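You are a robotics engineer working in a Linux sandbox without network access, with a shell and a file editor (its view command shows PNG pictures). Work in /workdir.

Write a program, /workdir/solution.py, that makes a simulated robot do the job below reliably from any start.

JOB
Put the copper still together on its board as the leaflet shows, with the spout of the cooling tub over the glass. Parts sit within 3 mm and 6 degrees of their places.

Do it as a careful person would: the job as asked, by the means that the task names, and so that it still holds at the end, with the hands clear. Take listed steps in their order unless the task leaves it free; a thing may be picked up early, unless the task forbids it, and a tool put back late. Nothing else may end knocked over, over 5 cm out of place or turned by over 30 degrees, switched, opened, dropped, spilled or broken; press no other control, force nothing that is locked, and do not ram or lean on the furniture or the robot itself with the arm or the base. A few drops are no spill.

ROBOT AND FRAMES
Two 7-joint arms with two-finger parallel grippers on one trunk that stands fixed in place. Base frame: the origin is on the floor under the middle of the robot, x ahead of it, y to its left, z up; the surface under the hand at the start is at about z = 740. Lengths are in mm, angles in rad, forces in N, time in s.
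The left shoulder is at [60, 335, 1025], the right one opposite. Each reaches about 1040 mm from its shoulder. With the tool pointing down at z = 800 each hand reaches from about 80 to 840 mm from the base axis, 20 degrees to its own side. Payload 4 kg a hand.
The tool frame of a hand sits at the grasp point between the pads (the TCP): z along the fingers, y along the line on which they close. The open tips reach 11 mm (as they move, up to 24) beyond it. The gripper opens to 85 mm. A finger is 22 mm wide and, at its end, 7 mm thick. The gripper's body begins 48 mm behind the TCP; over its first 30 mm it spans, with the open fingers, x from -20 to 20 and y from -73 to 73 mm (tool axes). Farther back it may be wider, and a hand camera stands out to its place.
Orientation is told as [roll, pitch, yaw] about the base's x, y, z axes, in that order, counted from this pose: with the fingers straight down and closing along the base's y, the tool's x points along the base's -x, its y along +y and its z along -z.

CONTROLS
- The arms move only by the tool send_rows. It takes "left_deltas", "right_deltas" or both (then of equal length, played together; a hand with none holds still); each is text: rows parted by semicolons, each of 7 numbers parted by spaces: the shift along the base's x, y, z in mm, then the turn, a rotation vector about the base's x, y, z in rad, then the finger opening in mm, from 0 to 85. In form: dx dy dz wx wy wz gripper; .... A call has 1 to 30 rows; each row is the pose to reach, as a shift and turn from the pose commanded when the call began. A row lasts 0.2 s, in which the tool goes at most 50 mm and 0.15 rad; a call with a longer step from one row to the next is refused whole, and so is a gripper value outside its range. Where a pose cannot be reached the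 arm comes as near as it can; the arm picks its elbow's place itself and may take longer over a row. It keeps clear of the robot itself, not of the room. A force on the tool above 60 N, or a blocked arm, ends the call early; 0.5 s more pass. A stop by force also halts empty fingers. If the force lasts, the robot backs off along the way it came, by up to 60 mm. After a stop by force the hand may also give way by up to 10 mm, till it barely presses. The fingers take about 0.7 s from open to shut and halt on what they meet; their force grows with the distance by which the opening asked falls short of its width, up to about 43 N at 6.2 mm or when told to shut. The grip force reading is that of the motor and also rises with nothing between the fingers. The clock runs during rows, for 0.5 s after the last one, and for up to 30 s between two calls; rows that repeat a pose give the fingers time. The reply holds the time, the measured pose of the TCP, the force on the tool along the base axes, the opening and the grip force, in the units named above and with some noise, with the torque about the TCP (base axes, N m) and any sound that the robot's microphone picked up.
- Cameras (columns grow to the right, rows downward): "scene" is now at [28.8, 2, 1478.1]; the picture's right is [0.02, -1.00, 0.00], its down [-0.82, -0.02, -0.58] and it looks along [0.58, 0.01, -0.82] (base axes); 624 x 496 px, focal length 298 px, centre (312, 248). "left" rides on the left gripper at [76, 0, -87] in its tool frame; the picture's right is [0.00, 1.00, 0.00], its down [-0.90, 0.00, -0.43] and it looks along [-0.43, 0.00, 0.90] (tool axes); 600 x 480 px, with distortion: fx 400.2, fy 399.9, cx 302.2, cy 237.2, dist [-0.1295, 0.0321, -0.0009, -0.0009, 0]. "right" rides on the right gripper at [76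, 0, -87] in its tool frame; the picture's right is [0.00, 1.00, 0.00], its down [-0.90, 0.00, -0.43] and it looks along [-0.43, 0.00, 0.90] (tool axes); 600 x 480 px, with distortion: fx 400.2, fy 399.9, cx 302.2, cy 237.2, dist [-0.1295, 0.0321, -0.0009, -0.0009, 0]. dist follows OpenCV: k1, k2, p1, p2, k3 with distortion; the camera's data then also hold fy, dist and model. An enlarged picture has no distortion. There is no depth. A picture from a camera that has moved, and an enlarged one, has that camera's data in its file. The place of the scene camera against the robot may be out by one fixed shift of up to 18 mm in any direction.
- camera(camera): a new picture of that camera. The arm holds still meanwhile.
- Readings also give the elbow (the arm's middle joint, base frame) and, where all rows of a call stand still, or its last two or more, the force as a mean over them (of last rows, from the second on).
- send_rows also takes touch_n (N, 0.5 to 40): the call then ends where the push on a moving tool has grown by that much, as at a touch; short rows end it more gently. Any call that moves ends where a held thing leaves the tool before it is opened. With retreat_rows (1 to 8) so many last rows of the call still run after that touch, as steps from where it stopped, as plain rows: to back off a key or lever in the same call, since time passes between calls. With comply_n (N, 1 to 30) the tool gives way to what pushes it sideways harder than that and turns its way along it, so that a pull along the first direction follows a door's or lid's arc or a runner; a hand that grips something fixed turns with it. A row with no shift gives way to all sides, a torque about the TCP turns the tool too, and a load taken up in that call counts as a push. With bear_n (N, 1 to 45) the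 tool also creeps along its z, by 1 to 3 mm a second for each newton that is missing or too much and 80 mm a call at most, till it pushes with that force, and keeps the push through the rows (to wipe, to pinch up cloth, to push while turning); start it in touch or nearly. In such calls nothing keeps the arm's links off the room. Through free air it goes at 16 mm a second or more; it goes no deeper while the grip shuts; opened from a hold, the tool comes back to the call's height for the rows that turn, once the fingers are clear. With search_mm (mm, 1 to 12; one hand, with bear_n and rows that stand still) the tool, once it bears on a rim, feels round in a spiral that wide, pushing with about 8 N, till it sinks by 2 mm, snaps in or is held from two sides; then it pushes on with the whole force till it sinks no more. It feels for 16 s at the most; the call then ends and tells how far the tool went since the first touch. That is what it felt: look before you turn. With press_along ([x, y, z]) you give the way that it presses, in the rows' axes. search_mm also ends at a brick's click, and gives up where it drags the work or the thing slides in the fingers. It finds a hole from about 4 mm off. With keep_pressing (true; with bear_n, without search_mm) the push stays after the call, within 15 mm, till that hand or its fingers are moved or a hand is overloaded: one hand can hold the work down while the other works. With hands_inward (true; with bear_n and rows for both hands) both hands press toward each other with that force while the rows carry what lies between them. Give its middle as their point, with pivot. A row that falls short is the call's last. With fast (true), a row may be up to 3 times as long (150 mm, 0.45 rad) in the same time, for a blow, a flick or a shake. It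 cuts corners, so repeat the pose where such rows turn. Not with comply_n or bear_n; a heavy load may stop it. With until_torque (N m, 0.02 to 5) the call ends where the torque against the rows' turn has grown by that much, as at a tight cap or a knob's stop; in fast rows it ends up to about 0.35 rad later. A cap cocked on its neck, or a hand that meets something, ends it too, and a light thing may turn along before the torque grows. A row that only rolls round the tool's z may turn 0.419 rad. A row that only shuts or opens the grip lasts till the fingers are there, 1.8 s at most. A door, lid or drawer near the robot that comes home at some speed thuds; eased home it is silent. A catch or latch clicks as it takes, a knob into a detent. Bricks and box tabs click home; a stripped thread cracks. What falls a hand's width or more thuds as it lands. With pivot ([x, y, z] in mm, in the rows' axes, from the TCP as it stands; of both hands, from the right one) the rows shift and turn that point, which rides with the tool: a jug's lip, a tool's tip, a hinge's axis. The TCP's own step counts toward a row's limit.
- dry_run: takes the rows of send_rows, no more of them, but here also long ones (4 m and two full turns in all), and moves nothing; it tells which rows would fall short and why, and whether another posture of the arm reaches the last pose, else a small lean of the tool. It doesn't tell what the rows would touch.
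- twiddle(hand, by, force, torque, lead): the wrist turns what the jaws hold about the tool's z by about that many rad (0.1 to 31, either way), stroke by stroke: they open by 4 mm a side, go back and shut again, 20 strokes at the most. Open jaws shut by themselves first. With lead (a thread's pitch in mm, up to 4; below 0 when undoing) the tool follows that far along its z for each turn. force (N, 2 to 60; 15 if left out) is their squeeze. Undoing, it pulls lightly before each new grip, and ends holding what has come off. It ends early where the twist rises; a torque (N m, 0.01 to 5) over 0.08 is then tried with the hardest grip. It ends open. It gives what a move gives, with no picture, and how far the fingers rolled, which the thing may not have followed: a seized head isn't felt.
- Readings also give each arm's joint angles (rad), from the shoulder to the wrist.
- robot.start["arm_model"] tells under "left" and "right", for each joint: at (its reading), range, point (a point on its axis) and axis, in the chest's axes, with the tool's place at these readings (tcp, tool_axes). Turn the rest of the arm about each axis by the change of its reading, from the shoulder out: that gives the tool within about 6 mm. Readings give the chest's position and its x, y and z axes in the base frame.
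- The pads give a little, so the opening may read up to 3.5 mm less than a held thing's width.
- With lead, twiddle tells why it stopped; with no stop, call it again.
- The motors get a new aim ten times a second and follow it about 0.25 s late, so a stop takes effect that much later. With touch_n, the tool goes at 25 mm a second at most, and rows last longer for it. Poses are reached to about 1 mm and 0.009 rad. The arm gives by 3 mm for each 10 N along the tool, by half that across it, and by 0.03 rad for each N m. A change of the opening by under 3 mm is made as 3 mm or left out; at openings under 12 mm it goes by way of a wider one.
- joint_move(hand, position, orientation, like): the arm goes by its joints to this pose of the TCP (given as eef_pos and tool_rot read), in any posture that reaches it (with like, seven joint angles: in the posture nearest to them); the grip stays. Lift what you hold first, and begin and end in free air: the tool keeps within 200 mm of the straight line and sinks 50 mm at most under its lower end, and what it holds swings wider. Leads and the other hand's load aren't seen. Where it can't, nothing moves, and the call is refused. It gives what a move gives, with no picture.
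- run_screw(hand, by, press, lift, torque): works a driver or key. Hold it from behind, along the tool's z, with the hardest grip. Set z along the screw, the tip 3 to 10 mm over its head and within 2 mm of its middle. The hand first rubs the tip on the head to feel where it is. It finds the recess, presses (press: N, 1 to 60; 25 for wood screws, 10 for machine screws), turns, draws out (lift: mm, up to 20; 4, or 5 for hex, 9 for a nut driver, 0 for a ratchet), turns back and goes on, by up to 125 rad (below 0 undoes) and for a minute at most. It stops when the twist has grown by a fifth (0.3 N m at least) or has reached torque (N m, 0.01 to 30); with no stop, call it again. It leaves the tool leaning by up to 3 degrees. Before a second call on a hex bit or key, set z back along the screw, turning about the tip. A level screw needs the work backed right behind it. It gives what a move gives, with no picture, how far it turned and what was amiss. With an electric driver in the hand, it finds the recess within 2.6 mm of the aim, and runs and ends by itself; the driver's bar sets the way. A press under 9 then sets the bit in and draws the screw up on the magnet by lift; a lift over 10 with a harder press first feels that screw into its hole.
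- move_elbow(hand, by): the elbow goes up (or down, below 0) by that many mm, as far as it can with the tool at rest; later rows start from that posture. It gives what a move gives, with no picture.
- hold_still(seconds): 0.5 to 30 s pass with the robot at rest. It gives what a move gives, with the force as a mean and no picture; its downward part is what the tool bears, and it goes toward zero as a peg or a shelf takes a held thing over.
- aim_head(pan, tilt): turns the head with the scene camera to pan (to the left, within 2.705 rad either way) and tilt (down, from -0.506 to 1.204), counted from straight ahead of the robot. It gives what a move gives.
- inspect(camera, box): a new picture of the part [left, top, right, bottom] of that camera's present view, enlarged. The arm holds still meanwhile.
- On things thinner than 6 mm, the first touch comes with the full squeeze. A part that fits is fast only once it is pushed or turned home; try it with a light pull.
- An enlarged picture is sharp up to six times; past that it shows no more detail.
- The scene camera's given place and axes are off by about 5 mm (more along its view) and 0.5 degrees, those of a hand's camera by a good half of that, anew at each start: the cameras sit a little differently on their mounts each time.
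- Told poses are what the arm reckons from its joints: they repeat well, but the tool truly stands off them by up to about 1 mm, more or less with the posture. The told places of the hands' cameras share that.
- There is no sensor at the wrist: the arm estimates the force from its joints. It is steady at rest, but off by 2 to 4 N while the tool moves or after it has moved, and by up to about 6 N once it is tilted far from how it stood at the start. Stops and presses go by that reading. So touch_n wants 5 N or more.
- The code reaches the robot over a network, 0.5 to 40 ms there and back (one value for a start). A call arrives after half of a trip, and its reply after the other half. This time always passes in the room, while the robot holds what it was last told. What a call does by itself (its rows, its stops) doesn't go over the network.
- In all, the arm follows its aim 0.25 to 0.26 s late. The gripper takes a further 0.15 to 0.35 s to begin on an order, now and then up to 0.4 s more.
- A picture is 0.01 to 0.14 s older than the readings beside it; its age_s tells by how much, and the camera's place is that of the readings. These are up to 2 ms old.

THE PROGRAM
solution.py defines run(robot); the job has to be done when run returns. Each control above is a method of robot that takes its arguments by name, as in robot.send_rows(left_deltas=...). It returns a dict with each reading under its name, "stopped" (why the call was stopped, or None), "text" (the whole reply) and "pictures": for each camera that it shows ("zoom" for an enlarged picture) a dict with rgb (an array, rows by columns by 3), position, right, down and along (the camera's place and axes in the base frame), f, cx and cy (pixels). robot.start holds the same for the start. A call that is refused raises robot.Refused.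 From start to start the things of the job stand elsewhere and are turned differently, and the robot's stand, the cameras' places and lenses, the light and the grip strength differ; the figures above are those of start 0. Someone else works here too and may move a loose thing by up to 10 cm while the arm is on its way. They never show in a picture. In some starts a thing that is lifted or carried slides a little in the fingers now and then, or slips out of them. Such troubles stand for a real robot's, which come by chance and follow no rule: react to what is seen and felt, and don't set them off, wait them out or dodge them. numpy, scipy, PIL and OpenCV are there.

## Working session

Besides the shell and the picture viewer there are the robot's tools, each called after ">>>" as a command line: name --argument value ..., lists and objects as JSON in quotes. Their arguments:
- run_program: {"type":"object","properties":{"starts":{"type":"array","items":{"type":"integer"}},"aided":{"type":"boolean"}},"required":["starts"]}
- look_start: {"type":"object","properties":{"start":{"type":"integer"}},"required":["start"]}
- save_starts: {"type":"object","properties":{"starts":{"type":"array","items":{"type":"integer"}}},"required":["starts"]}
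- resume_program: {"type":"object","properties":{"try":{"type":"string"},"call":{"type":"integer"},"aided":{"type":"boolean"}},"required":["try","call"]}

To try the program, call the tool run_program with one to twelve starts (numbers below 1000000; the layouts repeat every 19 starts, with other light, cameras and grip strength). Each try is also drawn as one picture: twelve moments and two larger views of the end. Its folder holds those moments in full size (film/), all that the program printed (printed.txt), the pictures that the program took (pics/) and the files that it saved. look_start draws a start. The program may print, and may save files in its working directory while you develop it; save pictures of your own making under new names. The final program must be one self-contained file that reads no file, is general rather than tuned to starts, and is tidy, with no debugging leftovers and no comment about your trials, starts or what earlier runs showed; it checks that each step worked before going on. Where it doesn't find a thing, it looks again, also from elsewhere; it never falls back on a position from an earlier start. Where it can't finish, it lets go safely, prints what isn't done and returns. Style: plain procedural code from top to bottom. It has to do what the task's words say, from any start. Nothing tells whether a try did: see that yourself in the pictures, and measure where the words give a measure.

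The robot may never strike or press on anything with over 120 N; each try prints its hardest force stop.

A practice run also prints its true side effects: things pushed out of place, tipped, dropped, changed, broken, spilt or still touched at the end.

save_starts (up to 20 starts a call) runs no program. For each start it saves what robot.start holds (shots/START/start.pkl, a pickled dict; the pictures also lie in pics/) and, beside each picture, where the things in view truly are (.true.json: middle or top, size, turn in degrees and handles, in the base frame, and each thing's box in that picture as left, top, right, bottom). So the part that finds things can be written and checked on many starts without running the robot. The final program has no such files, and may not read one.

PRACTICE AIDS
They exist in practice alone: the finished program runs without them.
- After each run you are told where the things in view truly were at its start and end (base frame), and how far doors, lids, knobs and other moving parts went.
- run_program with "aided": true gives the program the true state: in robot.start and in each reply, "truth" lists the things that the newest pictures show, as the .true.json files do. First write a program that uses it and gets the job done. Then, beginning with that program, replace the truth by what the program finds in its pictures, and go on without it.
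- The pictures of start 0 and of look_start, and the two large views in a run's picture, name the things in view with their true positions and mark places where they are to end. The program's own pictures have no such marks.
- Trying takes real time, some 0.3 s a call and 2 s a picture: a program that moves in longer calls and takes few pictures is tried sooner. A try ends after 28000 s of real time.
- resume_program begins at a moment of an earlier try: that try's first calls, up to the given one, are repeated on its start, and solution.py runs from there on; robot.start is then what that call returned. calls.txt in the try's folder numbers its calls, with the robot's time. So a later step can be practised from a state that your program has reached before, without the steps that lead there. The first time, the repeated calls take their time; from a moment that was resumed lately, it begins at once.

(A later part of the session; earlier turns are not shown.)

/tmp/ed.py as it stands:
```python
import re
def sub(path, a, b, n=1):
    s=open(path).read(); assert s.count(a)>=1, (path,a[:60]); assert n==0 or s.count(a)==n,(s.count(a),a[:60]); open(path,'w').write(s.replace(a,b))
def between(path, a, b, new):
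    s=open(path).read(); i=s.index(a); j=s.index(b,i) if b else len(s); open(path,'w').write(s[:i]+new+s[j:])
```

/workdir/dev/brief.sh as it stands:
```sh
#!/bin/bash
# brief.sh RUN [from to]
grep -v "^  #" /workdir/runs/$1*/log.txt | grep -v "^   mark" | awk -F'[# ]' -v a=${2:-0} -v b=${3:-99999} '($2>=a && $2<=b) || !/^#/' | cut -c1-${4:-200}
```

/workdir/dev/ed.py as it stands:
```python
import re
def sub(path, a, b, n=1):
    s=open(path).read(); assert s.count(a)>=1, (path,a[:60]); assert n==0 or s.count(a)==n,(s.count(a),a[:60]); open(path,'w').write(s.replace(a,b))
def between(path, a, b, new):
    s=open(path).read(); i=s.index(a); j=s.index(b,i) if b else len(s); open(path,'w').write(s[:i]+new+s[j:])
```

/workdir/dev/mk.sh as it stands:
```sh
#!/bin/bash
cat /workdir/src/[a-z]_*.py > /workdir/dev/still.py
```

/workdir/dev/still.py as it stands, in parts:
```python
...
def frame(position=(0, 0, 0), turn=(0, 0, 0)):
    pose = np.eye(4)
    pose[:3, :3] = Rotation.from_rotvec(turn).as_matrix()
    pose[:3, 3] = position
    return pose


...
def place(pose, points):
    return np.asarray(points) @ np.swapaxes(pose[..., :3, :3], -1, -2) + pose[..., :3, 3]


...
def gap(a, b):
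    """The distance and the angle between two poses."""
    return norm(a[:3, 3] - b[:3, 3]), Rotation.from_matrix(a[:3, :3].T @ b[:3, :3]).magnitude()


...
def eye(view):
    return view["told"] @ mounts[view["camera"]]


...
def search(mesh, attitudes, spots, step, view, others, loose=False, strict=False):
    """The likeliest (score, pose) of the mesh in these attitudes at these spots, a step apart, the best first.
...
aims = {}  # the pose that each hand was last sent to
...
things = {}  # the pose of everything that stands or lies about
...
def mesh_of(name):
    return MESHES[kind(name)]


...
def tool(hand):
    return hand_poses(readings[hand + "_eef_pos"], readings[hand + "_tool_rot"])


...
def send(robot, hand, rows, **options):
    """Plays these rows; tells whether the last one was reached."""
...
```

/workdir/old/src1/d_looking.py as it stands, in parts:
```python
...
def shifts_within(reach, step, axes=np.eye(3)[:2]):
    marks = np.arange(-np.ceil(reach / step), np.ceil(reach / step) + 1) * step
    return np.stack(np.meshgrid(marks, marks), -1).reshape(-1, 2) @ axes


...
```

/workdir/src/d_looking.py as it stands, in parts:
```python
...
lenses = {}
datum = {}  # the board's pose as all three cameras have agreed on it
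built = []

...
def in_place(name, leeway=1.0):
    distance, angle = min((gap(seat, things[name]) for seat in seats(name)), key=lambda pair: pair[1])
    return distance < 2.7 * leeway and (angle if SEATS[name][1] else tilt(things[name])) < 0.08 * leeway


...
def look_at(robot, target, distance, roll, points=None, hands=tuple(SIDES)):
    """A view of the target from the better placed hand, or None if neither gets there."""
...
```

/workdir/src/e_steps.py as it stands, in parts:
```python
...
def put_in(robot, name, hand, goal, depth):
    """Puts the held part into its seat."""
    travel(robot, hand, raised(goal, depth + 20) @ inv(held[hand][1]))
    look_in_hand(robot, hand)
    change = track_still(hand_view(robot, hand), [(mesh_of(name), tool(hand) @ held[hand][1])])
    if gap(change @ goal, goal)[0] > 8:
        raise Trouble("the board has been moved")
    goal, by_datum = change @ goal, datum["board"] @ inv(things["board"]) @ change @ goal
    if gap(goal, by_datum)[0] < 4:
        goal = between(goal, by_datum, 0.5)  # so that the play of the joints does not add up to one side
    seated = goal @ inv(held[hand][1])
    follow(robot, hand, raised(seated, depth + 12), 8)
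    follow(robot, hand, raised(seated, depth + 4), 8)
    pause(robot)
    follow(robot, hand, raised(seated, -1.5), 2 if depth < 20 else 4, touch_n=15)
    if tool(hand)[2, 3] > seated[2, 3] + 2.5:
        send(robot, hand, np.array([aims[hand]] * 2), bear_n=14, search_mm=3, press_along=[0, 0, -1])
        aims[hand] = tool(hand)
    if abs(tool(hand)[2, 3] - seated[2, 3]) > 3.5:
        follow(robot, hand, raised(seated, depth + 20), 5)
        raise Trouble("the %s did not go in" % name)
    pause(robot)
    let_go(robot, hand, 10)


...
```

View /workdir/pics/coil2.png

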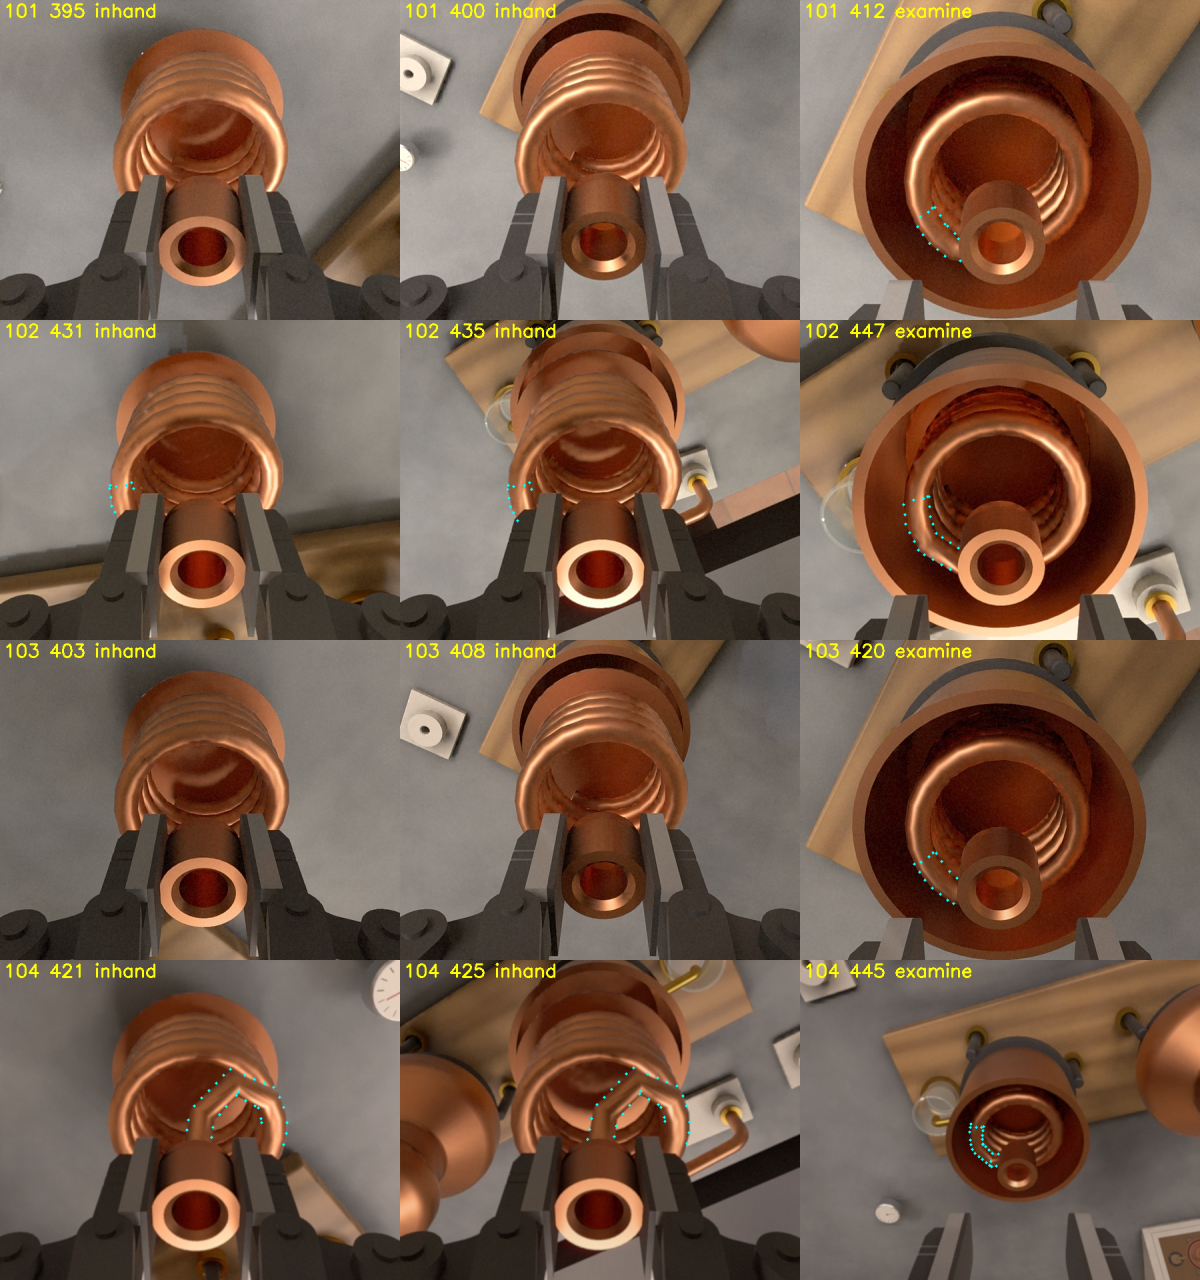

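```bash
cd /workdir; export OMP_NUM_THREADS=1; grep -l "coil.pkl" dev/*.py; for f in $(grep -l "coil.pkl" dev/t*.py | head -2); do echo "== $f"; cat $f | cut -c1-220; done; grep -h "examine coil True [234] views.*off (" runs/0*/log.txt | wc -l; grep "examine coil True [234] views.*off (" runs/0*/log.txt | cut -c1-60 | head -40 | awk '{print $1,$5}' | sed 's/runs.//; s/.log.txt//' | tr '\n' ';'
```

```text
dev/t21.py
dev/t22.py
== dev/t21.py
"""coil dataset"""
from data import *
out=[]
for run in ['018_start40','018_start43','018_start49','018_start52','018_start53']+RUNS:
    L=open(glob.glob('/workdir/runs/%s*/log.txt'%run)[0]).read()
    setup(run); xs={x[0]:x for x in views(run)}
    calls=[]
    m=re.search(r'#(\d+) examine coil True (\d) views',L)
    if m:
        n=int(m.group(1)); calls+=[('ex',k) for k in [k for k in xs if k<=n][-int(m.group(2)):]]
    calls+=[('tr',int(k)) for k in re.findall(r'#(\d+) track coil (?:left|right) True',L)[:2]]
    calls+=[('ih',int(k)) for k in re.findall(r'#(\d+) inhand coil',L)[:2]]
    for lab,n in calls:
        if n not in xs: continue
        x=xs[n]
        if not x[6]: continue
        set_things(x[6])
        if 'coil' not in S.things: continue
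        v=mk(x); Q=S.things['coil']; mm=MESHES['coil']
        oth={k:P for k,P in S.things.items() if k!='coil' and gap(P,Q)[0]<200}
        P=home_in(mm,[Q],shifts_within(3),[v],[(mesh_of(k),p) for k,p in oth.items()],(3,3,3*(lab=='ih'),.02*(lab=='ih'),.02*(lab=='ih'),0))
        cam=place(inv(P),eye(v)[:3,3])
        print(run,lab,n,(P-Q)[:3,3],'az %.0f el %.0f'%(np.degrees(np.arctan2(cam[1],cam[0])),np.degrees(np.arctan2(cam[2]-60,norm(cam[:2])))),'px/mm %.1f'%(v['f']/norm(cam-[0,0,60])))
        out.append(dict(run=run,lab=lab,x=x[:6]+(None,),P=P,oth=oth,mount=S.mounts[x[2]].copy(),az=np.degrees(np.arctan2(cam[1],cam[0]))))
pickle.dump(out,open('/workdir/dev/coil.pkl','wb'))
== dev/t22.py
from data import *
D=pickle.load(open('/workdir/dev/coil.pkl','rb'))
def load(d):
    S.mounts[d['x'][2]]=d['mount']; return mk(d['x'])
def crop(v,P,items,size=400,half=48,z=55):
    c=place(inv(eye(v)),place(P,[0,0,z])); at=pixels(v,c); s=size/(2*half*v['f']/c[2])
    M=np.array([[s,0,size/2-s*at[0]],[0,s,size/2-s*at[1]]])
    im=cv2.warpAffine(np.ascontiguousarray(v['picture']['rgb']),M,(size,size),flags=cv2.INTER_CUBIC)
    im=np.ascontiguousarray((255*(im/255)**0.8).astype(np.uint8))
    for m,Q in items:
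        pts=outline(m,Q,v,count=500)[0]
        for p in (pixels(v,place(inv(eye(v))@Q,pts))-at)*s+size/2: cv2.circle(im,(int(p[0]*16),int(p[1]*16)),11,(0,255,255),-1,cv2.LINE_AA,4)
    return im
if __name__=='__main__':
    ks=[int(a) for a in sys.argv[1:]]; rows=[[],[]]
    for k in ks:
        d=D[k]; v=load(d)
        rows[0].append(crop(v,d['P'],[])); rows[1].append(crop(v,d['P'],[(MESHES['coil'],d['P'])]))
        cv2.putText(rows[0][-1],'%d az %.0f'%(k,d['az']),(4,16),0,0.55,(255,255,0),2)
    cv2.imwrite('/workdir/pics/m.png',np.vstack([np.hstack(r) for r in rows])[...,::-1])
6
018_start54:#596 3;018_start54:#632 2;022_start66:#495 2;024_start77:#602 4;024_start77:#647 4;030_start104:#445 3;
```

```bash
cd /workdir; export OMP_NUM_THREADS=1; python - <<'E'
import sys; sys.path.insert(0,'dev')
from ed import *
sub('src/e_steps.py','''    goal, by_datum = change @ goal, datum["board"] @ inv(things["board"]) @ change @ goal
    if gap(goal, by_datum)[0] < 4:
        goal = between(goal, by_datum, 0.5)  # so that the play of the joints does not add up to one side
''','''    goal = change @ goal
    by_datum = datum.get("board", things["board"]) @ inv(things["board"]) @ goal
    if gap(goal, by_datum)[0] < 3.5:
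        goal = between(goal, by_datum, 0.5)  # so that the play of the joints does not add up to one side
''')
sub('src/e_steps.py','''    if tool(hand)[2, 3] > seated[2, 3] + 2.5:
        send(robot, hand, np.array([aims[hand]] * 2), bear_n=14, search_mm=3, press_along=[0, 0, -1])
        aims[hand] = tool(hand)
''','''    for feeling in ({}, {"search_mm": 3}):
        if tool(hand)[2, 3] > seated[2, 3] + 2.5:
            datum.clear()  # the board may slide under the push
            send(robot, hand, np.array([aims[hand]] * 4), bear_n=14, press_along=[0, 0, -1], **feeling)
            aims[hand] = tool(hand)
''')
sub('src/d_looking.py','''agreed on it
''','''agreed on it, for as long as it has surely stayed
''')
E
dev/mk.sh; python dev/lint.py; cat > dev/mode.py <<'E'
"""practice only: aiming errors, and all views of the seated coil"""
import numpy as np
def install(W,around):
    S=W.S; st={}
    f0=S.track_still
    def ts(v,o):
        c=f0(v,o); rng=st.setdefault('rng',np.random.default_rng(int(abs(S.things['board'][1,3]))))
        S.datum.clear(); a=rng.uniform(0,6.3); d=2.3*np.array([np.cos(a),np.sin(a),0]); W.log('OFFSET',W.r(d))
        return S.frame(d)@c
    S.track_still=ts
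    e0=S.examine
    def ex(robot,name,*a):
        ok=e0(robot,name,*a)
        if ok and name=='coil' and S.in_place(name,2) and not st.get('done'):
            st['done']=1; m=S.mesh_of(name); mid=S.place(S.things[name],m['middle'])
            pts=mid+S.shifts_within(m['radius']+5,m['radius']+5,np.vstack([np.eye(3)[:2],0.5*S.UP]))
            for roll in(0,2.1,-2.1):
                v=S.look_at(robot,mid,200+m['radius'],roll,pts)
                if v: W.log('#%d COILVIEW'%W.NP[0],v['camera'])
        return ok
    S.examine=ex
E
```

```text
unused top ['run']
1765 lines; longest 120
```

>>> run_program --starts '[107,108,109,110,111,112]' --aided true

```text
start 107: the program ran to its end; ended at 1058 s after 693 calls; force stops 0; side effects: none; picture: runs/031_start107/film.png
truly, at the start (base frame, mm): still board middle [511.0, 73.0, 753.0], turned -94.0 degrees; spirit burner middle [630.0, 300.0, 758.0], turned 81.0 degrees; iron tripod middle [388.0, 336.0, 767.0], turned 72.0 degrees; iron tripod middle [493.0, -207.0, 767.0], turned 5.0 degrees; copper boiler middle [517.0, 503.0, 783.0], turned 25.0 degrees; brass sieve middle [665.0, 201.0, 759.0], turned -146.0 degrees; onion head middle [662.0, 55.0, 777.0], turned 9.0 degrees; tasting glass middle [477.0, -375.0, 762.0], turned 81.0 degrees; cooling tub middle [609.0, -383.0, 781.0], turned 83.0 degrees; copper coil middle [639.0, -204.0, 792.0], turned -6.0 degrees; swan neck middle [348.0, 36.0, 799.0], turned -89.0 degrees; dial thermometer middle [658.0, -50.0, 754.0], turned 26.0 degrees; thermometer rest middle [380.0, -110.0, 749.0], turned -90.0 degrees; pipe rest middle [348.0, 36.0, 768.0], turned -89.0 degrees; leaflet middle [865.0, 278.0, 873.0], turned -86.0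 degrees
truly, at the end (base frame, mm): still board middle [510.0, 73.0, 753.0], turned -93.0 degrees; spirit burner middle [514.0, 168.0, 776.0], turned 65.0 degrees; iron tripod middle [519.0, 168.0, 785.0], turned -3.0 degrees; iron tripod middle [507.0, 23.0, 785.0], turned 87.0 degrees; copper boiler middle [514.0, 168.0, 847.0], turned -18.0 degrees; brass sieve middle [500.0, 169.0, 892.0], turned -174.0 degrees; onion head middle [647.0, 81.0, 777.0], turned -15.0 degrees; tasting glass middle [477.0, -375.0, 762.0], turned 81.0 degrees; cooling tub middle [609.0, -383.0, 781.0], turned 83.0 degrees; copper coil middle [639.0, -204.0, 792.0], turned -6.0 degrees; swan neck middle [348.0, 36.0, 799.0], turned -89.0 degrees; dial thermometer middle [658.0, -50.0, 754.0], turned 26.0 degrees
VERDICT BAD ['sieve', 'head', 'glass', 'tub', 'coil', 'neck', 'thermometer'] bur

start 108: the program ran to its end; ended at 683 s after 575 calls; force stops 0; side effects: none; picture: runs/031_start108/film.png
truly, at the start (base frame, mm): still board middle [404.0, 39.0, 753.0], turned -88.0 degrees; spirit burner middle [433.0, 401.0, 758.0], turned -36.0 degrees; iron tripod middle [305.0, 344.0, 767.0], turned 2.0 degrees; iron tripod middle [320.0, -241.0, 767.0], turned -167.0 degrees; copper boiler middle [461.0, 570.0, 783.0], turned -37.0 degrees; brass sieve middle [249.0, 213.0, 759.0], turned 161.0 degrees; onion head middle [585.0, 158.0, 777.0], turned -146.0 degrees; tasting glass middle [353.0, -371.0, 762.0], turned 43.0 degrees; cooling tub middle [542.0, -292.0, 781.0], turned 71.0 degrees; copper coil middle [582.0, -115.0, 792.0], turned 142.0 degrees; swan neck middle [277.0, 67.0, 799.0], turned -88.0 degrees; dial thermometer middle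 [242.0, -111.0, 754.0], turned -101.0 degrees; leaflet middle [789.0, 315.0, 873.0], turned -89.0 degrees; pipe rest middle [277.0, 67.0, 768.0], turned -88.0 degrees; thermometer rest middle [280.0, -110.0, 749.0], turned -90.0 degrees; cider bottle middle [830.0, -370.0, 890.0], turned -133.0 degrees
truly, at the end (base frame, mm): still board middle [404.0, 39.0, 753.0], turned -88.0 degrees; spirit burner middle [399.0, 134.0, 776.0], turned -82.0 degrees; iron tripod middle [404.0, 135.0, 785.0], turned 2.0 degrees; iron tripod middle [402.0, -17.0, 785.0], turned -148.0 degrees; copper boiler middle [400.0, 134.0, 847.0], turned -100.0 degrees; onion head middle [400.0, 133.0, 917.0], turned -132.0 degrees; tasting glass middle [409.0, -93.0, 780.0], turned 116.0 degrees; cooling tub middle [407.0, -29.0, 845.0], turned -88.0 degrees; copper coil middle [406.0, -17.0, 868.0], turned -87.0 degrees; swan neck middle [403.0, 57.0, 957.0], turned -88.0 degrees; dial thermometer middle [401.0, 106.0, 1009.0], turned -85.0 degrees
VERDICT ok burn 1.7/0 trip 1.0/0 trip 1.2/0 boil 0.8/0 siev 2.2/0 head 1.3/0 gla

start 109: the program ran to its end; ended at 665 s after 516 calls; force stops 0; side effects: none; picture: runs/031_start109/film.png
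truly, at the start (base frame, mm): still board middle [430.0, -65.0, 753.0], turned 91.0 degrees; spirit burner middle [569.0, 95.0, 758.0], turned -64.0 degrees; iron tripod middle [344.0, 216.0, 767.0], turned -105.0 degrees; iron tripod middle [311.0, -412.0, 767.0], turned 136.0 degrees; copper boiler middle [444.0, 376.0, 783.0], turned -89.0 degrees; brass sieve middle [230.0, 163.0, 759.0], turned 14.0 degrees; onion head middle [490.0, 188.0, 777.0], turned -71.0 degrees; tasting glass middle [513.0, -325.0, 762.0], turned 77.0 degrees; cooling tub middle [351.0, -606.0, 781.0], turned 78.0 degrees; copper coil middle [642.0, -237.0, 792.0], turned 117.0 degrees; swan neck middle [269.0, -53.0, 799.0], turned -82.0 degrees; dial thermometer middle [242.0, -193.0, 754.0], turned -104.0 degrees; thermometer rest middle [280.0, -260.0, 749.0], turned -90.0 degrees; pipe rest middle [269.0, -53.0, 768.0], turned -82.0 degrees; cider bottle middle [830.0, -520.0, 890.0], turned -133.0 degrees; leaflet middle [755.0, 238.0, 873.0], turned -91.0 degrees
truly, at the end (base frame, mm): still board middle [430.0, -65.0, 753.0], turned 91.0 degrees; spirit burner middle [433.0, -160.0, 776.0], turned -77.0 degrees; iron tripod middle [429.0, -13.0, 785.0], turned -89.0 degrees; iron tripod middle [428.0, -159.0, 785.0], turned -179.0 degrees; copper boiler middle [433.0, -159.0, 847.0], turned -149.0 degrees; onion head middle [434.0, -159.0, 917.0], turned -115.0 degrees; tasting glass middle [428.0, 68.0, 780.0], turned 123.0 degrees; cooling tub middle [428.0, 4.0, 845.0], turned 92.0 degrees; copper coil middle [430.0, -9.0, 868.0], turned 92.0 degrees; swan neck middle [432.0, -83.0, 958.0], turned 91.0 degrees; dial thermometer middle [432.0, -132.0, 1009.0],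 turned 91.0 degrees
VERDICT BAD ['sieve'] burn 1.3/0 trip 1.0/0 trip 0.6/0 boil 1.7/0 siev 3.2/0 hea

start 110: the program ran to its end; ended at 769 s after 568 calls; force stops 0; side effects: none; picture: runs/031_start110/film.png
truly, at the start (base frame, mm): still board middle [548.0, 24.0, 753.0], turned -172.0 degrees; spirit burner middle [497.0, 599.0, 758.0], turned -37.0 degrees; iron tripod middle [413.0, 381.0, 767.0], turned 108.0 degrees; iron tripod middle [333.0, -229.0, 767.0], turned 43.0 degrees; copper boiler middle [604.0, 465.0, 783.0], turned -89.0 degrees; brass sieve middle [324.0, 254.0, 759.0], turned -101.0 degrees; onion head middle [619.0, 300.0, 777.0], turned 129.0 degrees; tasting glass middle [448.0, -286.0, 762.0], turned 72.0 degrees; cooling tub middle [620.0, -369.0, 781.0], turned 72.0 degrees; copper coil middle [644.0, -144.0, 792.0], turned 155.0 degrees; swan neck middle [291.0, 83.0, 799.0], turned -90.0 degrees; dial thermometer middle [543.0, 187.0, 754.0], turned -100.0 degrees; thermometer rest middle [330.0, -60.0, 749.0], turned -90.0 degrees; pipe rest middle [291.0, 83.0, 768.0], turned -90.0 degrees; cider bottle middle [880.0, -320.0, 890.0], turned -133.0 degrees; cider bottle middle [850.0, -430.0, 890.0], turned -129.0 degrees
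truly, at the end (base frame, mm): still board middle [549.0, 23.0, 753.0], turned -171.0 degrees; iron tripod middle [639.0, 39.0, 785.0], turned 159.0 degrees; iron tripod middle [498.0, 15.0, 785.0], turned 9.0 degrees; copper boiler middle [643.0, 38.0, 847.0], turned -126.0 degrees; brass sieve middle [642.0, 37.0, 892.0], turned -154.0 degrees; onion head middle [642.0, 38.0, 917.0], turned 106.0 degrees; tasting glass middle [418.0, 2.0, 780.0], turned 114.0 degrees; cooling tub middle [480.0, 11.0, 845.0], turned -171.0 degrees; copper coil middle [492.0, 15.0, 868.0], turned -171.0 degrees; swan neck middle [567.0, 27.0, 957.0], turned -171.0 degrees; dial thermometer middle [615.0, 35.0, 1009.0], turned -170.0 degrees
VERDICT ok burn 0.9/0 trip 0.5/0 trip 0.2/0 boil 0.5/0 siev 1.6/0 head 1.0/0 gla

start 111: the program ran to its end; ended at 647 s after 515 calls; force stops 0; side effects: none; picture: runs/031_start111/film.png
truly, at the start (base frame, mm): still board middle [456.0, -124.0, 753.0], turned -94.0 degrees; spirit burner middle [348.0, 283.0, 758.0], turned -10.0 degrees; iron tripod middle [319.0, 169.0, 767.0], turned 128.0 degrees; iron tripod middle [387.0, -426.0, 767.0], turned -116.0 degrees; copper boiler middle [546.0, 343.0, 783.0], turned -27.0 degrees; brass sieve middle [490.0, 133.0, 759.0], turned -165.0 degrees; onion head middle [622.0, -150.0, 777.0], turned -145.0 degrees; tasting glass middle [583.0, -546.0, 762.0], turned -117.0 degrees; cooling tub middle [577.0, -440.0, 781.0], turned -175.0 degrees; copper coil middle [625.0, -282.0, 792.0], turned 4.0 degrees; swan neck middle [259.0, -38.0, 799.0], turned -84.0 degrees; dial thermometer middle [269.0, -341.0, 754.0], turned -51.0 degrees; pipe rest middle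 [259.0, -38.0, 768.0], turned -84.0 degrees; thermometer rest middle [280.0, -260.0, 749.0], turned -90.0 degrees; cider bottle middle [800.0, -630.0, 890.0], turned -129.0 degrees; cider bottle middle [830.0, -520.0, 890.0], turned -133.0 degrees
truly, at the end (base frame, mm): still board middle [456.0, -124.0, 753.0], turned -94.0 degrees; spirit burner middle [462.0, -31.0, 776.0], turned -30.0 degrees; iron tripod middle [461.0, -26.0, 785.0], turned 116.0 degrees; iron tripod middle [455.0, -181.0, 785.0], turned -34.0 degrees; copper boiler middle [463.0, -30.0, 847.0], turned -77.0 degrees; brass sieve middle [464.0, -30.0, 892.0], turned 176.0 degrees; onion head middle [463.0, -31.0, 917.0], turned -119.0 degrees; tasting glass middle [447.0, -257.0, 780.0], turned -91.0 degrees; cooling tub middle [451.0, -193.0, 845.0], turned -94.0 degrees; copper coil middle [453.0, -181.0, 868.0], turned -94.0 degrees; swan neck middle [458.0, -106.0, 957.0], turned -94.0 degrees; dial thermometer middle [460.0, -58.0, 1009.0], turned -93.0 degrees
VERDICT BAD ['thermometer'] burn 1.9/0 trip 0.0/0 trip 0.2/0 boil 1.0/0 siev 1.9

start 112: the program ran to its end; ended at 698 s after 575 calls; force stops 0; side effects: none; picture: runs/031_start112/film.png
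truly, at the start (base frame, mm): still board middle [427.0, 153.0, 753.0], turned -88.0 degrees; spirit burner middle [312.0, 292.0, 758.0], turned -167.0 degrees; iron tripod middle [345.0, 401.0, 767.0], turned -179.0 degrees; iron tripod middle [343.0, -164.0, 767.0], turned 0.0 degrees; copper boiler middle [345.0, 557.0, 783.0], turned 167.0 degrees; brass sieve middle [474.0, 376.0, 759.0], turned -62.0 degrees; onion head middle [602.0, 194.0, 777.0], turned -89.0 degrees; tasting glass middle [352.0, -303.0, 762.0], turned -169.0 degrees; cooling tub middle [583.0, -261.0, 781.0], turned 119.0 degrees; copper coil middle [613.0, 81.0, 792.0], turned -168.0 degrees; swan neck middle [283.0, 150.0, 799.0], turned -88.0 degrees; dial thermometer middle [340.0, -63.0, 754.0], turned -88.0 degrees; leaflet middle [660.0, 515.0, 873.0], turned -86.0 degrees; cider bottle middle [830.0, -270.0, 890.0], turned -133.0 degrees; thermometer rest middle [280.0, -10.0, 749.0], turned -90.0 degrees; cider bottle middle [800.0, -380.0, 890.0], turned -129.0 degrees
truly, at the end (base frame, mm): still board middle [427.0, 153.0, 753.0], turned -88.0 degrees; iron tripod middle [422.0, 251.0, 785.0], turned 122.0 degrees; iron tripod middle [431.0, 96.0, 785.0], turned -28.0 degrees; copper boiler middle [425.0, 248.0, 847.0], turned 119.0 degrees; brass sieve middle [424.0, 248.0, 892.0], turned -84.0 degrees; onion head middle [424.0, 247.0, 917.0], turned -57.0 degrees; tasting glass middle [429.0, 21.0, 780.0], turned -109.0 degrees; cooling tub middle [429.0, 83.0, 845.0], turned -87.0 degrees; copper coil middle [428.0, 97.0, 868.0], turned -89.0 degrees; swan neck middle [426.0, 172.0, 957.0], turned -88.0 degrees; dial thermometer middle [425.0, 221.0, 1009.0],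 turned -88.0 degrees
VERDICT ok burn 1.3/0 trip 0.2/0 trip 1.2/0 boil 1.4/0 siev 1.1/0 head 1.1/0 gla
```

```bash
cd /workdir; for s in 107 108 109 110 111 112; do echo $s $(grep VERDICT runs/031_start$s/log.txt | cut -c1-230); grep PRINT runs/031_start$s/log.txt | grep -v "put together" | cut -c1-100 | head -8; done; dev/brief.sh 031_start107 200 420 170 | grep -vE "^#[0-9]+ (seek|track (pipe|thermometer) rest)" | head -48
```

```text
107 VERDICT BAD ['sieve', 'head', 'glass', 'tub', 'coil', 'neck', 'thermometer'] burn 1.0/0 trip 0.5/0 trip 1.4/0 boil 1.1/0 siev 20.5/64 head 211.5/0 glas 316.8/0 tub 431.3/176 coil 269.4/87 neck 235.7/4 ther 350.9/119 rss 356 t 1058
#245 PRINT Trying again: the head is not where it was
#304 PRINT Trying again: the head has turned in the fingers
#319 PRINT Trying again: the head did not go in
#334 PRINT Trying again: the head did not go in
#379 PRINT Trying again: the head did not go in
#385 PRINT Trying again: the head has turned in the fingers
#400 PRINT Trying again: the head did not go in
#447 PRINT Trying again: the head did not go in
108 VERDICT ok burn 1.7/0 trip 1.0/0 trip 1.2/0 boil 0.8/0 siev 2.2/0 head 1.3/0 glas 1.0/0 tub 0.9/0 coil 1.3/1 neck 2.5/0 ther 2.2/3 rss 354 t 683
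#78 PRINT Trying again: the burner slipped out of the fingers
#473 PRINT Trying again: the neck slipped out of the fingers
109 VERDICT BAD ['sieve'] burn 1.3/0 trip 1.0/0 trip 0.6/0 boil 1.7/0 siev 3.2/0 head 2.6/0 glas 0.3/0 tub 1.7/1 coil 1.6/1 neck 2.9/0 ther 2.3/0 rss 347 t 665
110 VERDICT ok burn 0.9/0 trip 0.5/0 trip 0.2/0 boil 0.5/0 siev 1.6/0 head 1.0/0 glas 0.4/0 tub 1.9/0 coil 2.8/0 neck 2.4/0 ther 2.6/1 rss 365 t 769
111 VERDICT BAD ['thermometer'] burn 1.9/0 trip 0.0/0 trip 0.2/0 boil 1.0/0 siev 1.9/0 head 1.9/0 glas 0.4/0 tub 0.9/0 coil 2.4/0 neck 2.5/0 ther 3.1/1 rss 364 t 647
112 VERDICT ok burn 1.3/0 trip 0.2/0 trip 1.2/0 boil 1.4/0 siev 1.1/0 head 1.1/0 glas 2.8/0 tub 1.7/1 coil 1.6/1 neck 1.7/0 ther 1.3/0 rss 362 t 698
#285 PRINT Trying again: the head has turned in the fingers
mounts {'scene': ([2.2, 15.1, -13.4], [1.0, -0.2, -0.5]), 'left': ([2.4, 0.3, -1.1], [0.1, -0.1, -0.1]), 'right': ([-0.2, 0.4, -1.5], [-0.4, -0.3, 0.3])} board ([510.4, 7
rss 356
OFFSET [-2.3, 0.1, 0.0]
OFFSET [-0.8, 2.2, 0.0]
OFFSET [-0.3, 2.3, 0.0]
OFFSET [2.3, -0.2, 0.0]
#200 PUT boiler
#202 examine boiler True 1 views [0.68, 0.68] ([518.3, 167.8, 804.5], [-0.0, -0.0, -49.0]) ([0.3, -1.2, 0.5], -27.0) off ([0.2, 1.7, 0.0], [-0.0, 0.0, 44.3])
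#206 examine sieve True 1 views [0.78, 0.78] ([665.9, 200.7, 740.0], [0.0, 0.0, -0.1]) ([0.9, -0.3, 0.0], 146.0) off 
#206 PLAN sieve 0 left 13 depth 16.5 tipz 22.0 lean [0.0, 0.0] span/bend/roll/twist [[625.0, 528.0], [1.0, 1.0], [1.0, 1.1], [0.0, 0.0]]  0.5s
#210 track sieve left True 0.78 ([665.5, 200.3, 740.0], [0.0, 0.0, -0.1]) ([0.5, -0.7, 0.0], 146.0)
#214 track sieve left True 0.72 ([665.7, 200.4, 740.0], [0.0, -0.0, 0.1]) ([0.7, -0.6, 0.0], 146.0)
#221 inhand sieve 0.71 change ([0.4, 0.8, -0.5], [0.2, 0.1, -0.0]) ([0.1, -0.5, 0.6], 146.0)
#221 PLAN sieve 0 left 13 depth 16.5 tipz 21.6 lean [0.0, 0.0] span/bend/roll/twist [[627.0, 527.0], [1.1, 1.0], [1.0, 1.1], [0.0, -0.0]]  0.1s
#225 inhand sieve 0.63 change ([-0.1, -0.3, -0.3], [0.1, 0.1, 0.0]) ([0.4, -0.1, 0.9], 147.0)
#227 still 0.63 change ([-0.5, 0.1, 0.0], [0.0, -0.0, -0.1]) ([0.2, 0.6, 0.0], -0.0)
OFFSET [0.4, 2.3, 0.0]
#235 PUT sieve
#237 examine sieve True 1 views [0.62, 0.62] ([517.7, 170.7, 874.0], [0.0, -0.0, -3.4]) ([0.7, -0.3, 1.0], 147.0) off ([-2.3, 0.7, 0.0], [0.0, 0.0, 90.0])
#241 examine head True 1 views [0.72, 0.72] ([662.9, 54.4, 740.0], [0.0, -0.0, -0.7]) ([0.9, -0.6, -0.0], -10.0) off 
#241 PLAN head 0 left 24 depth 10 tipz 61.1 lean [0.17, 0.17] span/bend/roll/twist [[652.0, 521.0], [1.1, 1.1], [-1.3, -1.2], [-0.2, -0.2]]  0.5s
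#245 track head left False 0.03 ([662.9, 54.4, 740.0], [0.0, -0.0, -0.7]) ([-60.1, 55.4, -0.0], -10.0)
#245 PRINT Trying again: the head is not where it was
#256 examine head True 1 views [0.7, 0.7] ([723.2, -1.3, 740.0], [0.0, -0.0, -0.0]) ([0.2, -0.3, -0.0], -9.0) off 
#256 PLAN head 0 left 24 depth 10 tipz 61.5 lean [0.35, 0.35] span/bend/roll/twist [[659.0, 455.0], [0.9, 0.7], [-0.8, -0.8], [-0.3, -0.3]]  0.3s
#260 track head left True 0.72 ([723.4, -1.6, 740.0], [-0.0, -0.0, -0.1]) ([0.4, -0.6, -0.0], -9.0)
#264 track head left True 0.69 ([723.3, -1.4, 740.0], [0.0, 0.0, -0.0]) ([0.3, -0.4, -0.0], -9.0)
#271 inhand head 0.69 change ([0.3, -0.1, -0.2], [-0.0, -0.0, -0.0]) ([-0.1, -0.8, 0.2], -9.0)
#271 PLAN head 0 left 24 depth 10 tipz 61.7 lean [0.35, 0.35] span/bend/roll/twist [[662.0, 455.0], [1.0, 0.7], [-0.8, -0.8], [-0.3, -0.3]]  0.1s
#276 inhand head 0.66 change ([0.0, 0.4, -0.4], [0.1, 0.0, 0.2]) ([0.5, -0.3, 0.5], -9.0)
#278 still 0.63 change ([0.5, 0.0, -0.0], [-0.0, -0.0, 0.0]) ([0.2, 0.1, 0.0], -0.0)
OFFSET [2.3, 0.5, 0.0]
#286 PUT head
#288 examine head True 1 views [0.64, 0.64] ([519.6, 168.4, 880.5], [-0.0, -0.0, 11.5]) ([0.6, -0.6, 0.5], -10.0) off ([-0.6, 2.7, 0.0], [0.0, 0.0, 104.9])
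#288 PLAN head 0 left 24 depth 10 tipz 61.0 lean [0.0, 0.0] span/bend/roll/twist [[549.0, 547.0], [1.2, 1.2], [1.6, 1.6], [-0.0, 0.0]]  0.5s
#292 track head left True 0.67 ([519.8, 169.0, 880.5], [0.0, -0.0, 11.3]) ([0.8, 0.0, 0.5], -10.0)
#296 track head left True 0.65 ([519.6, 168.9, 880.5], [0.0, -0.0, 11.2]) ([0.6, -0.1, 0.5], -10.0)
#304 inhand head 0.62 change ([-4.8, 1.4, -0.4], [-0.1, 14.8, -0.3]) ('TILT 14/15 mid', [0.8, -0.1, 0.7])
#304 PRINT Trying again: the head has turned in the fingers
#304 PLAN head 1 left 24 depth 10 tipz 59.8 lean [0.0, 0.26] span/bend/roll/twist [[557.0, 507.0], [1.2, 1.0], [1.7, 1.8], [-0.0, -0.3]]  0.1s
#310 inhand head 0.68 change ([-0.1, -0.0, 0.3], [0.0, 0.0, -0.0]) ([0.2, 0.6, 0.9], -14.0)
#312 still 0.50 change ([-1.8, -1.1, 0.0], [0.0, -0.0, 0.4]) ([-0.8, 2.0, -0.0], -0.0)
OFFSET [1.4, -1.8, 0.0]
#319 PRINT Trying again: the head did not go in
#319 PLAN head 2 left 24 depth 10 tipz 60.0 lean [0.25, 0.26] span/bend/roll/twist [[520.0, 543.0], [1.1, 1.2], [1.9, 1.3], [-0.3, -0.3]]  0.1s
#325 inhand head 0.73 change ([1.6, 0.2, -2.8], [-0.1, -5.1, -0.6]) ('TILT 6/5 mid', [1.0, 0.3, 0.8])
#327 still 0.49 change ([3.1, 0.4, -0.0], [0.0, 0.0, 0.0]) ([-0.6, -1.1, -0.0], 0.0)
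OFFSET [1.1, 2.0, 0.0]
```

```bash
cd /workdir; python - <<'E'
import re,glob,ast,numpy as np
np.set_printoptions(precision=1,suppress=True)
n=0
for f in sorted(glob.glob('/workdir/runs/031*/log.txt')):
    L=open(f).read().split('\n'); run=f.split('/')[3][9:]
    for k,l in enumerate(L):
        n+='OFFSET' in l
        if 'bear_n' in l:
            p=lambda s:np.array(ast.literal_eval(re.search(r'-> (\[.*?\])',s).group(1)))
            name=next(re.search(r'PLAN (.*?) \d+ (left|right)',x).group(1) for x in L[k::-1] if 'PLAN' in x)
            print(run,l.split()[0],name,'search' if 'search_mm' in l else 'press',re.search(r'F\[.*',L[k-1]).group(0)[:30],'moved',p(l)-p(L[k-1]),re.search(r'F\[.*',l).group(0)[:50])
print(n)
E
```

```text
107 #317 head press F[1.0, 1.0, -1.0] stopped in r moved [ 0.8  0.  -0.7] F[-1.0, 2.0, 12.0] 
107 #318 head search F[-1.0, 2.0, 12.0]  moved [-0.3 -0.5 -0.3] F[3.0, 2.0, 5.0] 
107 #332 head press F[-0.0, 0.0, 2.0] stopped in r moved [ 0.9  0.5 -1.1] F[-1.0, 2.0, 11.0] 
107 #333 head search F[-1.0, 2.0, 11.0]  moved [-1.3 -0.5 -0.2] F[4.0, 2.0, 5.0] 
107 #377 head press F[3.0, -1.0, 2.0] stopped in r moved [ 1.5  0.7 -0.2] F[4.0, 0.0, 12.0] 
107 #378 head search F[4.0, 0.0, 12.0]  moved [ 1.3  0.7 -1.5] F[4.0, 0.0, 6.0] 
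107 #398 head press F[0.0, -1.0, 1.0] stopped in r moved [ 1.9  0.4 -1.3] F[1.0, 0.0, 12.0] 
107 #399 head search F[1.0, 0.0, 12.0]  moved [ 1.4 -0.3 -0.6] F[4.0, 2.0, 6.0] 
107 #445 head press F[1.0, 0.0, -1.0] stopped in r moved [ 2.2 -0.7 -1.4] F[3.0, -1.0, 13.0] 
107 #446 head search F[3.0, -1.0, 13.0]  moved [-0.1  2.  -3.5] F[4.0, -2.0, 6.0] 
107 #460 head press F[3.0, -1.0, -0.0] stopped in  moved [ 0.7  0.1 -0.6] F[4.0, -1.0, 12.0] 
107 #461 head search F[4.0, -1.0, 12.0]  moved [ 1.8  0.5 -2.5] F[0.0, 0.0, 6.0] 
107 #475 head press F[1.0, 0.0, 2.0] stopped in ro moved [ 1.5  0.3 -1. ] F[1.0, 1.0, 12.0] 
107 #476 head search F[1.0, 1.0, 12.0]  moved [-1.9  0.1 -2.8] F[3.0, -1.0, 6.0] 
107 #520 head press F[1.0, -1.0, 3.0] stopped in r moved [ 1.5  0.3 -0.6] F[2.0, 0.0, 13.0] 
107 #521 head search F[2.0, 0.0, 13.0]  moved [ 1.3  3.2 -5. ] F[0.0, -1.0, 5.0] 
107 #535 head press F[0.0, -1.0, 0.0] stopped in r moved [ 1.6 -0.1 -0.8] F[1.0, -1.0, 12.0] 
107 #536 head search F[1.0, -1.0, 12.0]  moved [-1.2 -1.8 -0.9] F[3.0, 1.0, 5.0] 
107 #550 head press F[0.0, 0.0, 2.0] stopped in ro moved [ 0.1 -0.5 -0.4] F[2.0, -0.0, 13.0] 
107 #551 head search F[2.0, -0.0, 13.0]  moved [ 1.8  0.7 -2.2] F[2.0, -2.0, 5.0] 
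107 #597 head press F[0.0, -1.0, 1.0] stopped in r moved [ 0.4  0.  -0.4] F[3.0, 0.0, 14.0] 
107 #598 head search F[3.0, 0.0, 14.0]  moved [-0.7 -7.3 -5.1] F[4.0, 0.0, 4.0] 
107 #618 head press F[2.0, -1.0, 3.0] stopped in r moved [ 1.5  0.6 -0.4] F[3.0, 1.0, 13.0] 
107 #619 head search F[3.0, 1.0, 13.0]  moved [-0.7 -1.  -1.6] F[2.0, 1.0, 7.0] 
107 #663 head press F[1.0, -0.0, -1.0] stopped in  moved [ 1.7  0.4 -1.2] F[2.0, -0.0, 12.0] 
107 #664 head search F[2.0, -0.0, 12.0]  moved [-1.6 -1.5 -1. ] F[3.0, -1.0, 6.0] 
107 #678 head press F[-1.0, -2.0, -0.0] stopped in moved [ 1.4  0.  -1.1] F[0.0, -1.0, 13.0] 
107 #679 head search F[0.0, -1.0, 13.0]  moved [-2.  -1.2 -0.6] F[2.0, -2.0, 6.0] 
108 #199 tripod 2 press F[-2.0, -1.0, 1.0] stopped in  moved [-0.3 -0.4 -0.4] F[-6.0, -5.0, 12.0] 
108 #200 tripod 2 search F[-6.0, -5.0, 12.0]  moved [-1.8 -2.1 -5.5] F[0.0, -1.0, -0.0] stopped in row 4 (right hand): 
109 #230 sieve press F[-2.0, 0.0, 1.0] stopped in r moved [ 0.2  0.4 -0.4] F[-5.0, 1.0, 14.0] 
109 #231 sieve search F[-5.0, 1.0, 14.0]  moved [ -1.    1.8 -16. ] F[-2.0, 0.0, -1.0] stopped in row 4 (right hand): 
110 #162 tripod 2 press F[-2.0, -6.0, 11.0]  moved [ 0.1 -0.2 -0.1] F[-3.0, -6.0, 13.0] 
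110 #163 tripod 2 search F[-3.0, -6.0, 13.0]  moved [ 0.3 -1.2 -4.1] F[-2.0, -0.0, -2.0] stopped in row 4 (right hand):
110 #241 sieve press F[-0.0, 2.0, 13.0]  moved [ 0.5 -0.6 -7.7] F[-1.0, 3.0, 11.0] 
110 #242 sieve search F[-1.0, 3.0, 11.0]  moved [-0.5 -0.7 -0.7] F[1.0, 3.0, 8.0] 
110 #375 glass press F[-3.0, -4.0, 11.0]  moved [ 0.  -0.2 -0.3] F[-4.0, -5.0, 14.0] 
110 #376 glass search F[-4.0, -5.0, 14.0]  moved [ 1.8 -5.1 -3. ] F[-2.0, 0.0, 0.0] stopped in row 4 (right hand): i
111 #309 glass press F[-3.0, -1.0, 11.0]  moved [-0.3 -0.2 -2.9] F[-3.0, -1.0, 12.0] 
111 #497 thermometer press F[-2.0, 1.0, 2.0] stopped in r moved [  1.7   0.2 -12.4] F[0.0, 1.0, 7.0] 
112 #84 burner press F[-2.0, -6.0, 7.0]  moved [ 0.1 -0.3 -0.5] F[-3.0, -8.0, 13.0] 
78
```

```bash
cd /workdir && ls && ls dev old src && wc -l src/*.py old/still7.py && head -30 solution.py && diff <(cat old/still7.py) dev/still.py
```

```text
dev
log.txt
mont.py
old
pics
runs
shots
solution.py
src
start0
dev:
__pycache__
brief.sh
coil.pkl
coil2.pkl
core.py
data.py
dials.pkl
dl.py
ed.py
fallen.pkl
finals.pkl
fitshape.py
hooks.py
hs.py
judge.py
lint.py
mk.sh
mode.json
mode.py
mode_off.py
motion0.py
pic.py
rect.py
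replay.py
route_016_start39.pkl
route_016_start40.pkl
route_016_start42.pkl
scenemounts.pkl
shapes.py
short.py
solution_dev.py
states_021_start60.pkl
states_021_start61.pkl
states_021_start62.pkl
states_021_start63.pkl
states_021_start64.pkl
states_021_start65.pkl
states_022_start66.pkl
states_022_start67.pkl
states_022_start70.pkl
states_022_start71.pkl
states_024_start77.pkl
states_026_start81.pkl
states_026_start84.pkl
states_026_start85.pkl
states_026_start86.pkl
states_026_start87.pkl
states_026_start88.pkl
still.py
t1.py
t10.py
t11.py
t12.py
t13.py
t14.py
t14b.py
t15.py
t2.py
t20.py
t21.py
t22.py
t23.py
t24.py
t25.py
t3.py
t30.py
t31.py
t32.py
t33.py
t34.py
t35.py
t36.py
t37.py
t38.py
t39.py
t4.py
t40.py
t41.py
t42.py
t43.py
t44.py
t45.py
t46.py
t47.py
t48.py
t49.py
t5.py
t50.py
t51.py
t52.py
t53.py
t54.py
t55.py
t6.py
t7.py
t8.py
t9.py
thermo.pkl
wrap.py
xlib.py

old:
hooks1.py
src1
src2
src3
src4
still3.py
still4.py
still5.py
still6.py
still7.py

src:
a_geometry.py
b_vision.py
c_motion.py
d_looking.py
e_steps.py
   240 src/a_geometry.py
   406 src/b_vision.py
   317 src/c_motion.py
   414 src/d_looking.py
   388 src/e_steps.py
  1757 old/still7.py
  3522 total
import sys; sys.path.insert(0,'/workdir/dev')
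def run(robot):
    import wrap; wrap.main(robot)
1002a1003
> datum = {}  # the board's pose as all three cameras have agreed on it, for as long as it has surely stayed
1344a1346
>     datum["board"] = things["board"]
1642c1644,1648
<     seated = change @ goal @ inv(held[hand][1])
---
>     goal = change @ goal
>     by_datum = datum.get("board", things["board"]) @ inv(things["board"]) @ goal
>     if gap(goal, by_datum)[0] < 3.5:
>         goal = between(goal, by_datum, 0.5)  # so that the play of the joints does not add up to one side
>     seated = goal @ inv(held[hand][1])
1647,1649c1653,1657
<     if tool(hand)[2, 3] > seated[2, 3] + 2.5:
<         send(robot, hand, np.array([aims[hand]] * 2), bear_n=14, search_mm=3, press_along=[0, 0, -1])
<         aims[hand] = tool(hand)
---
>     for feeling in ({}, {"search_mm": 3}):
>         if tool(hand)[2, 3] > seated[2, 3] + 2.5:
>             datum.clear()  # the board may slide under the push
>             send(robot, hand, np.array([aims[hand]] * 4), bear_n=14, press_along=[0, 0, -1], **feeling)
>             aims[hand] = tool(hand)
```

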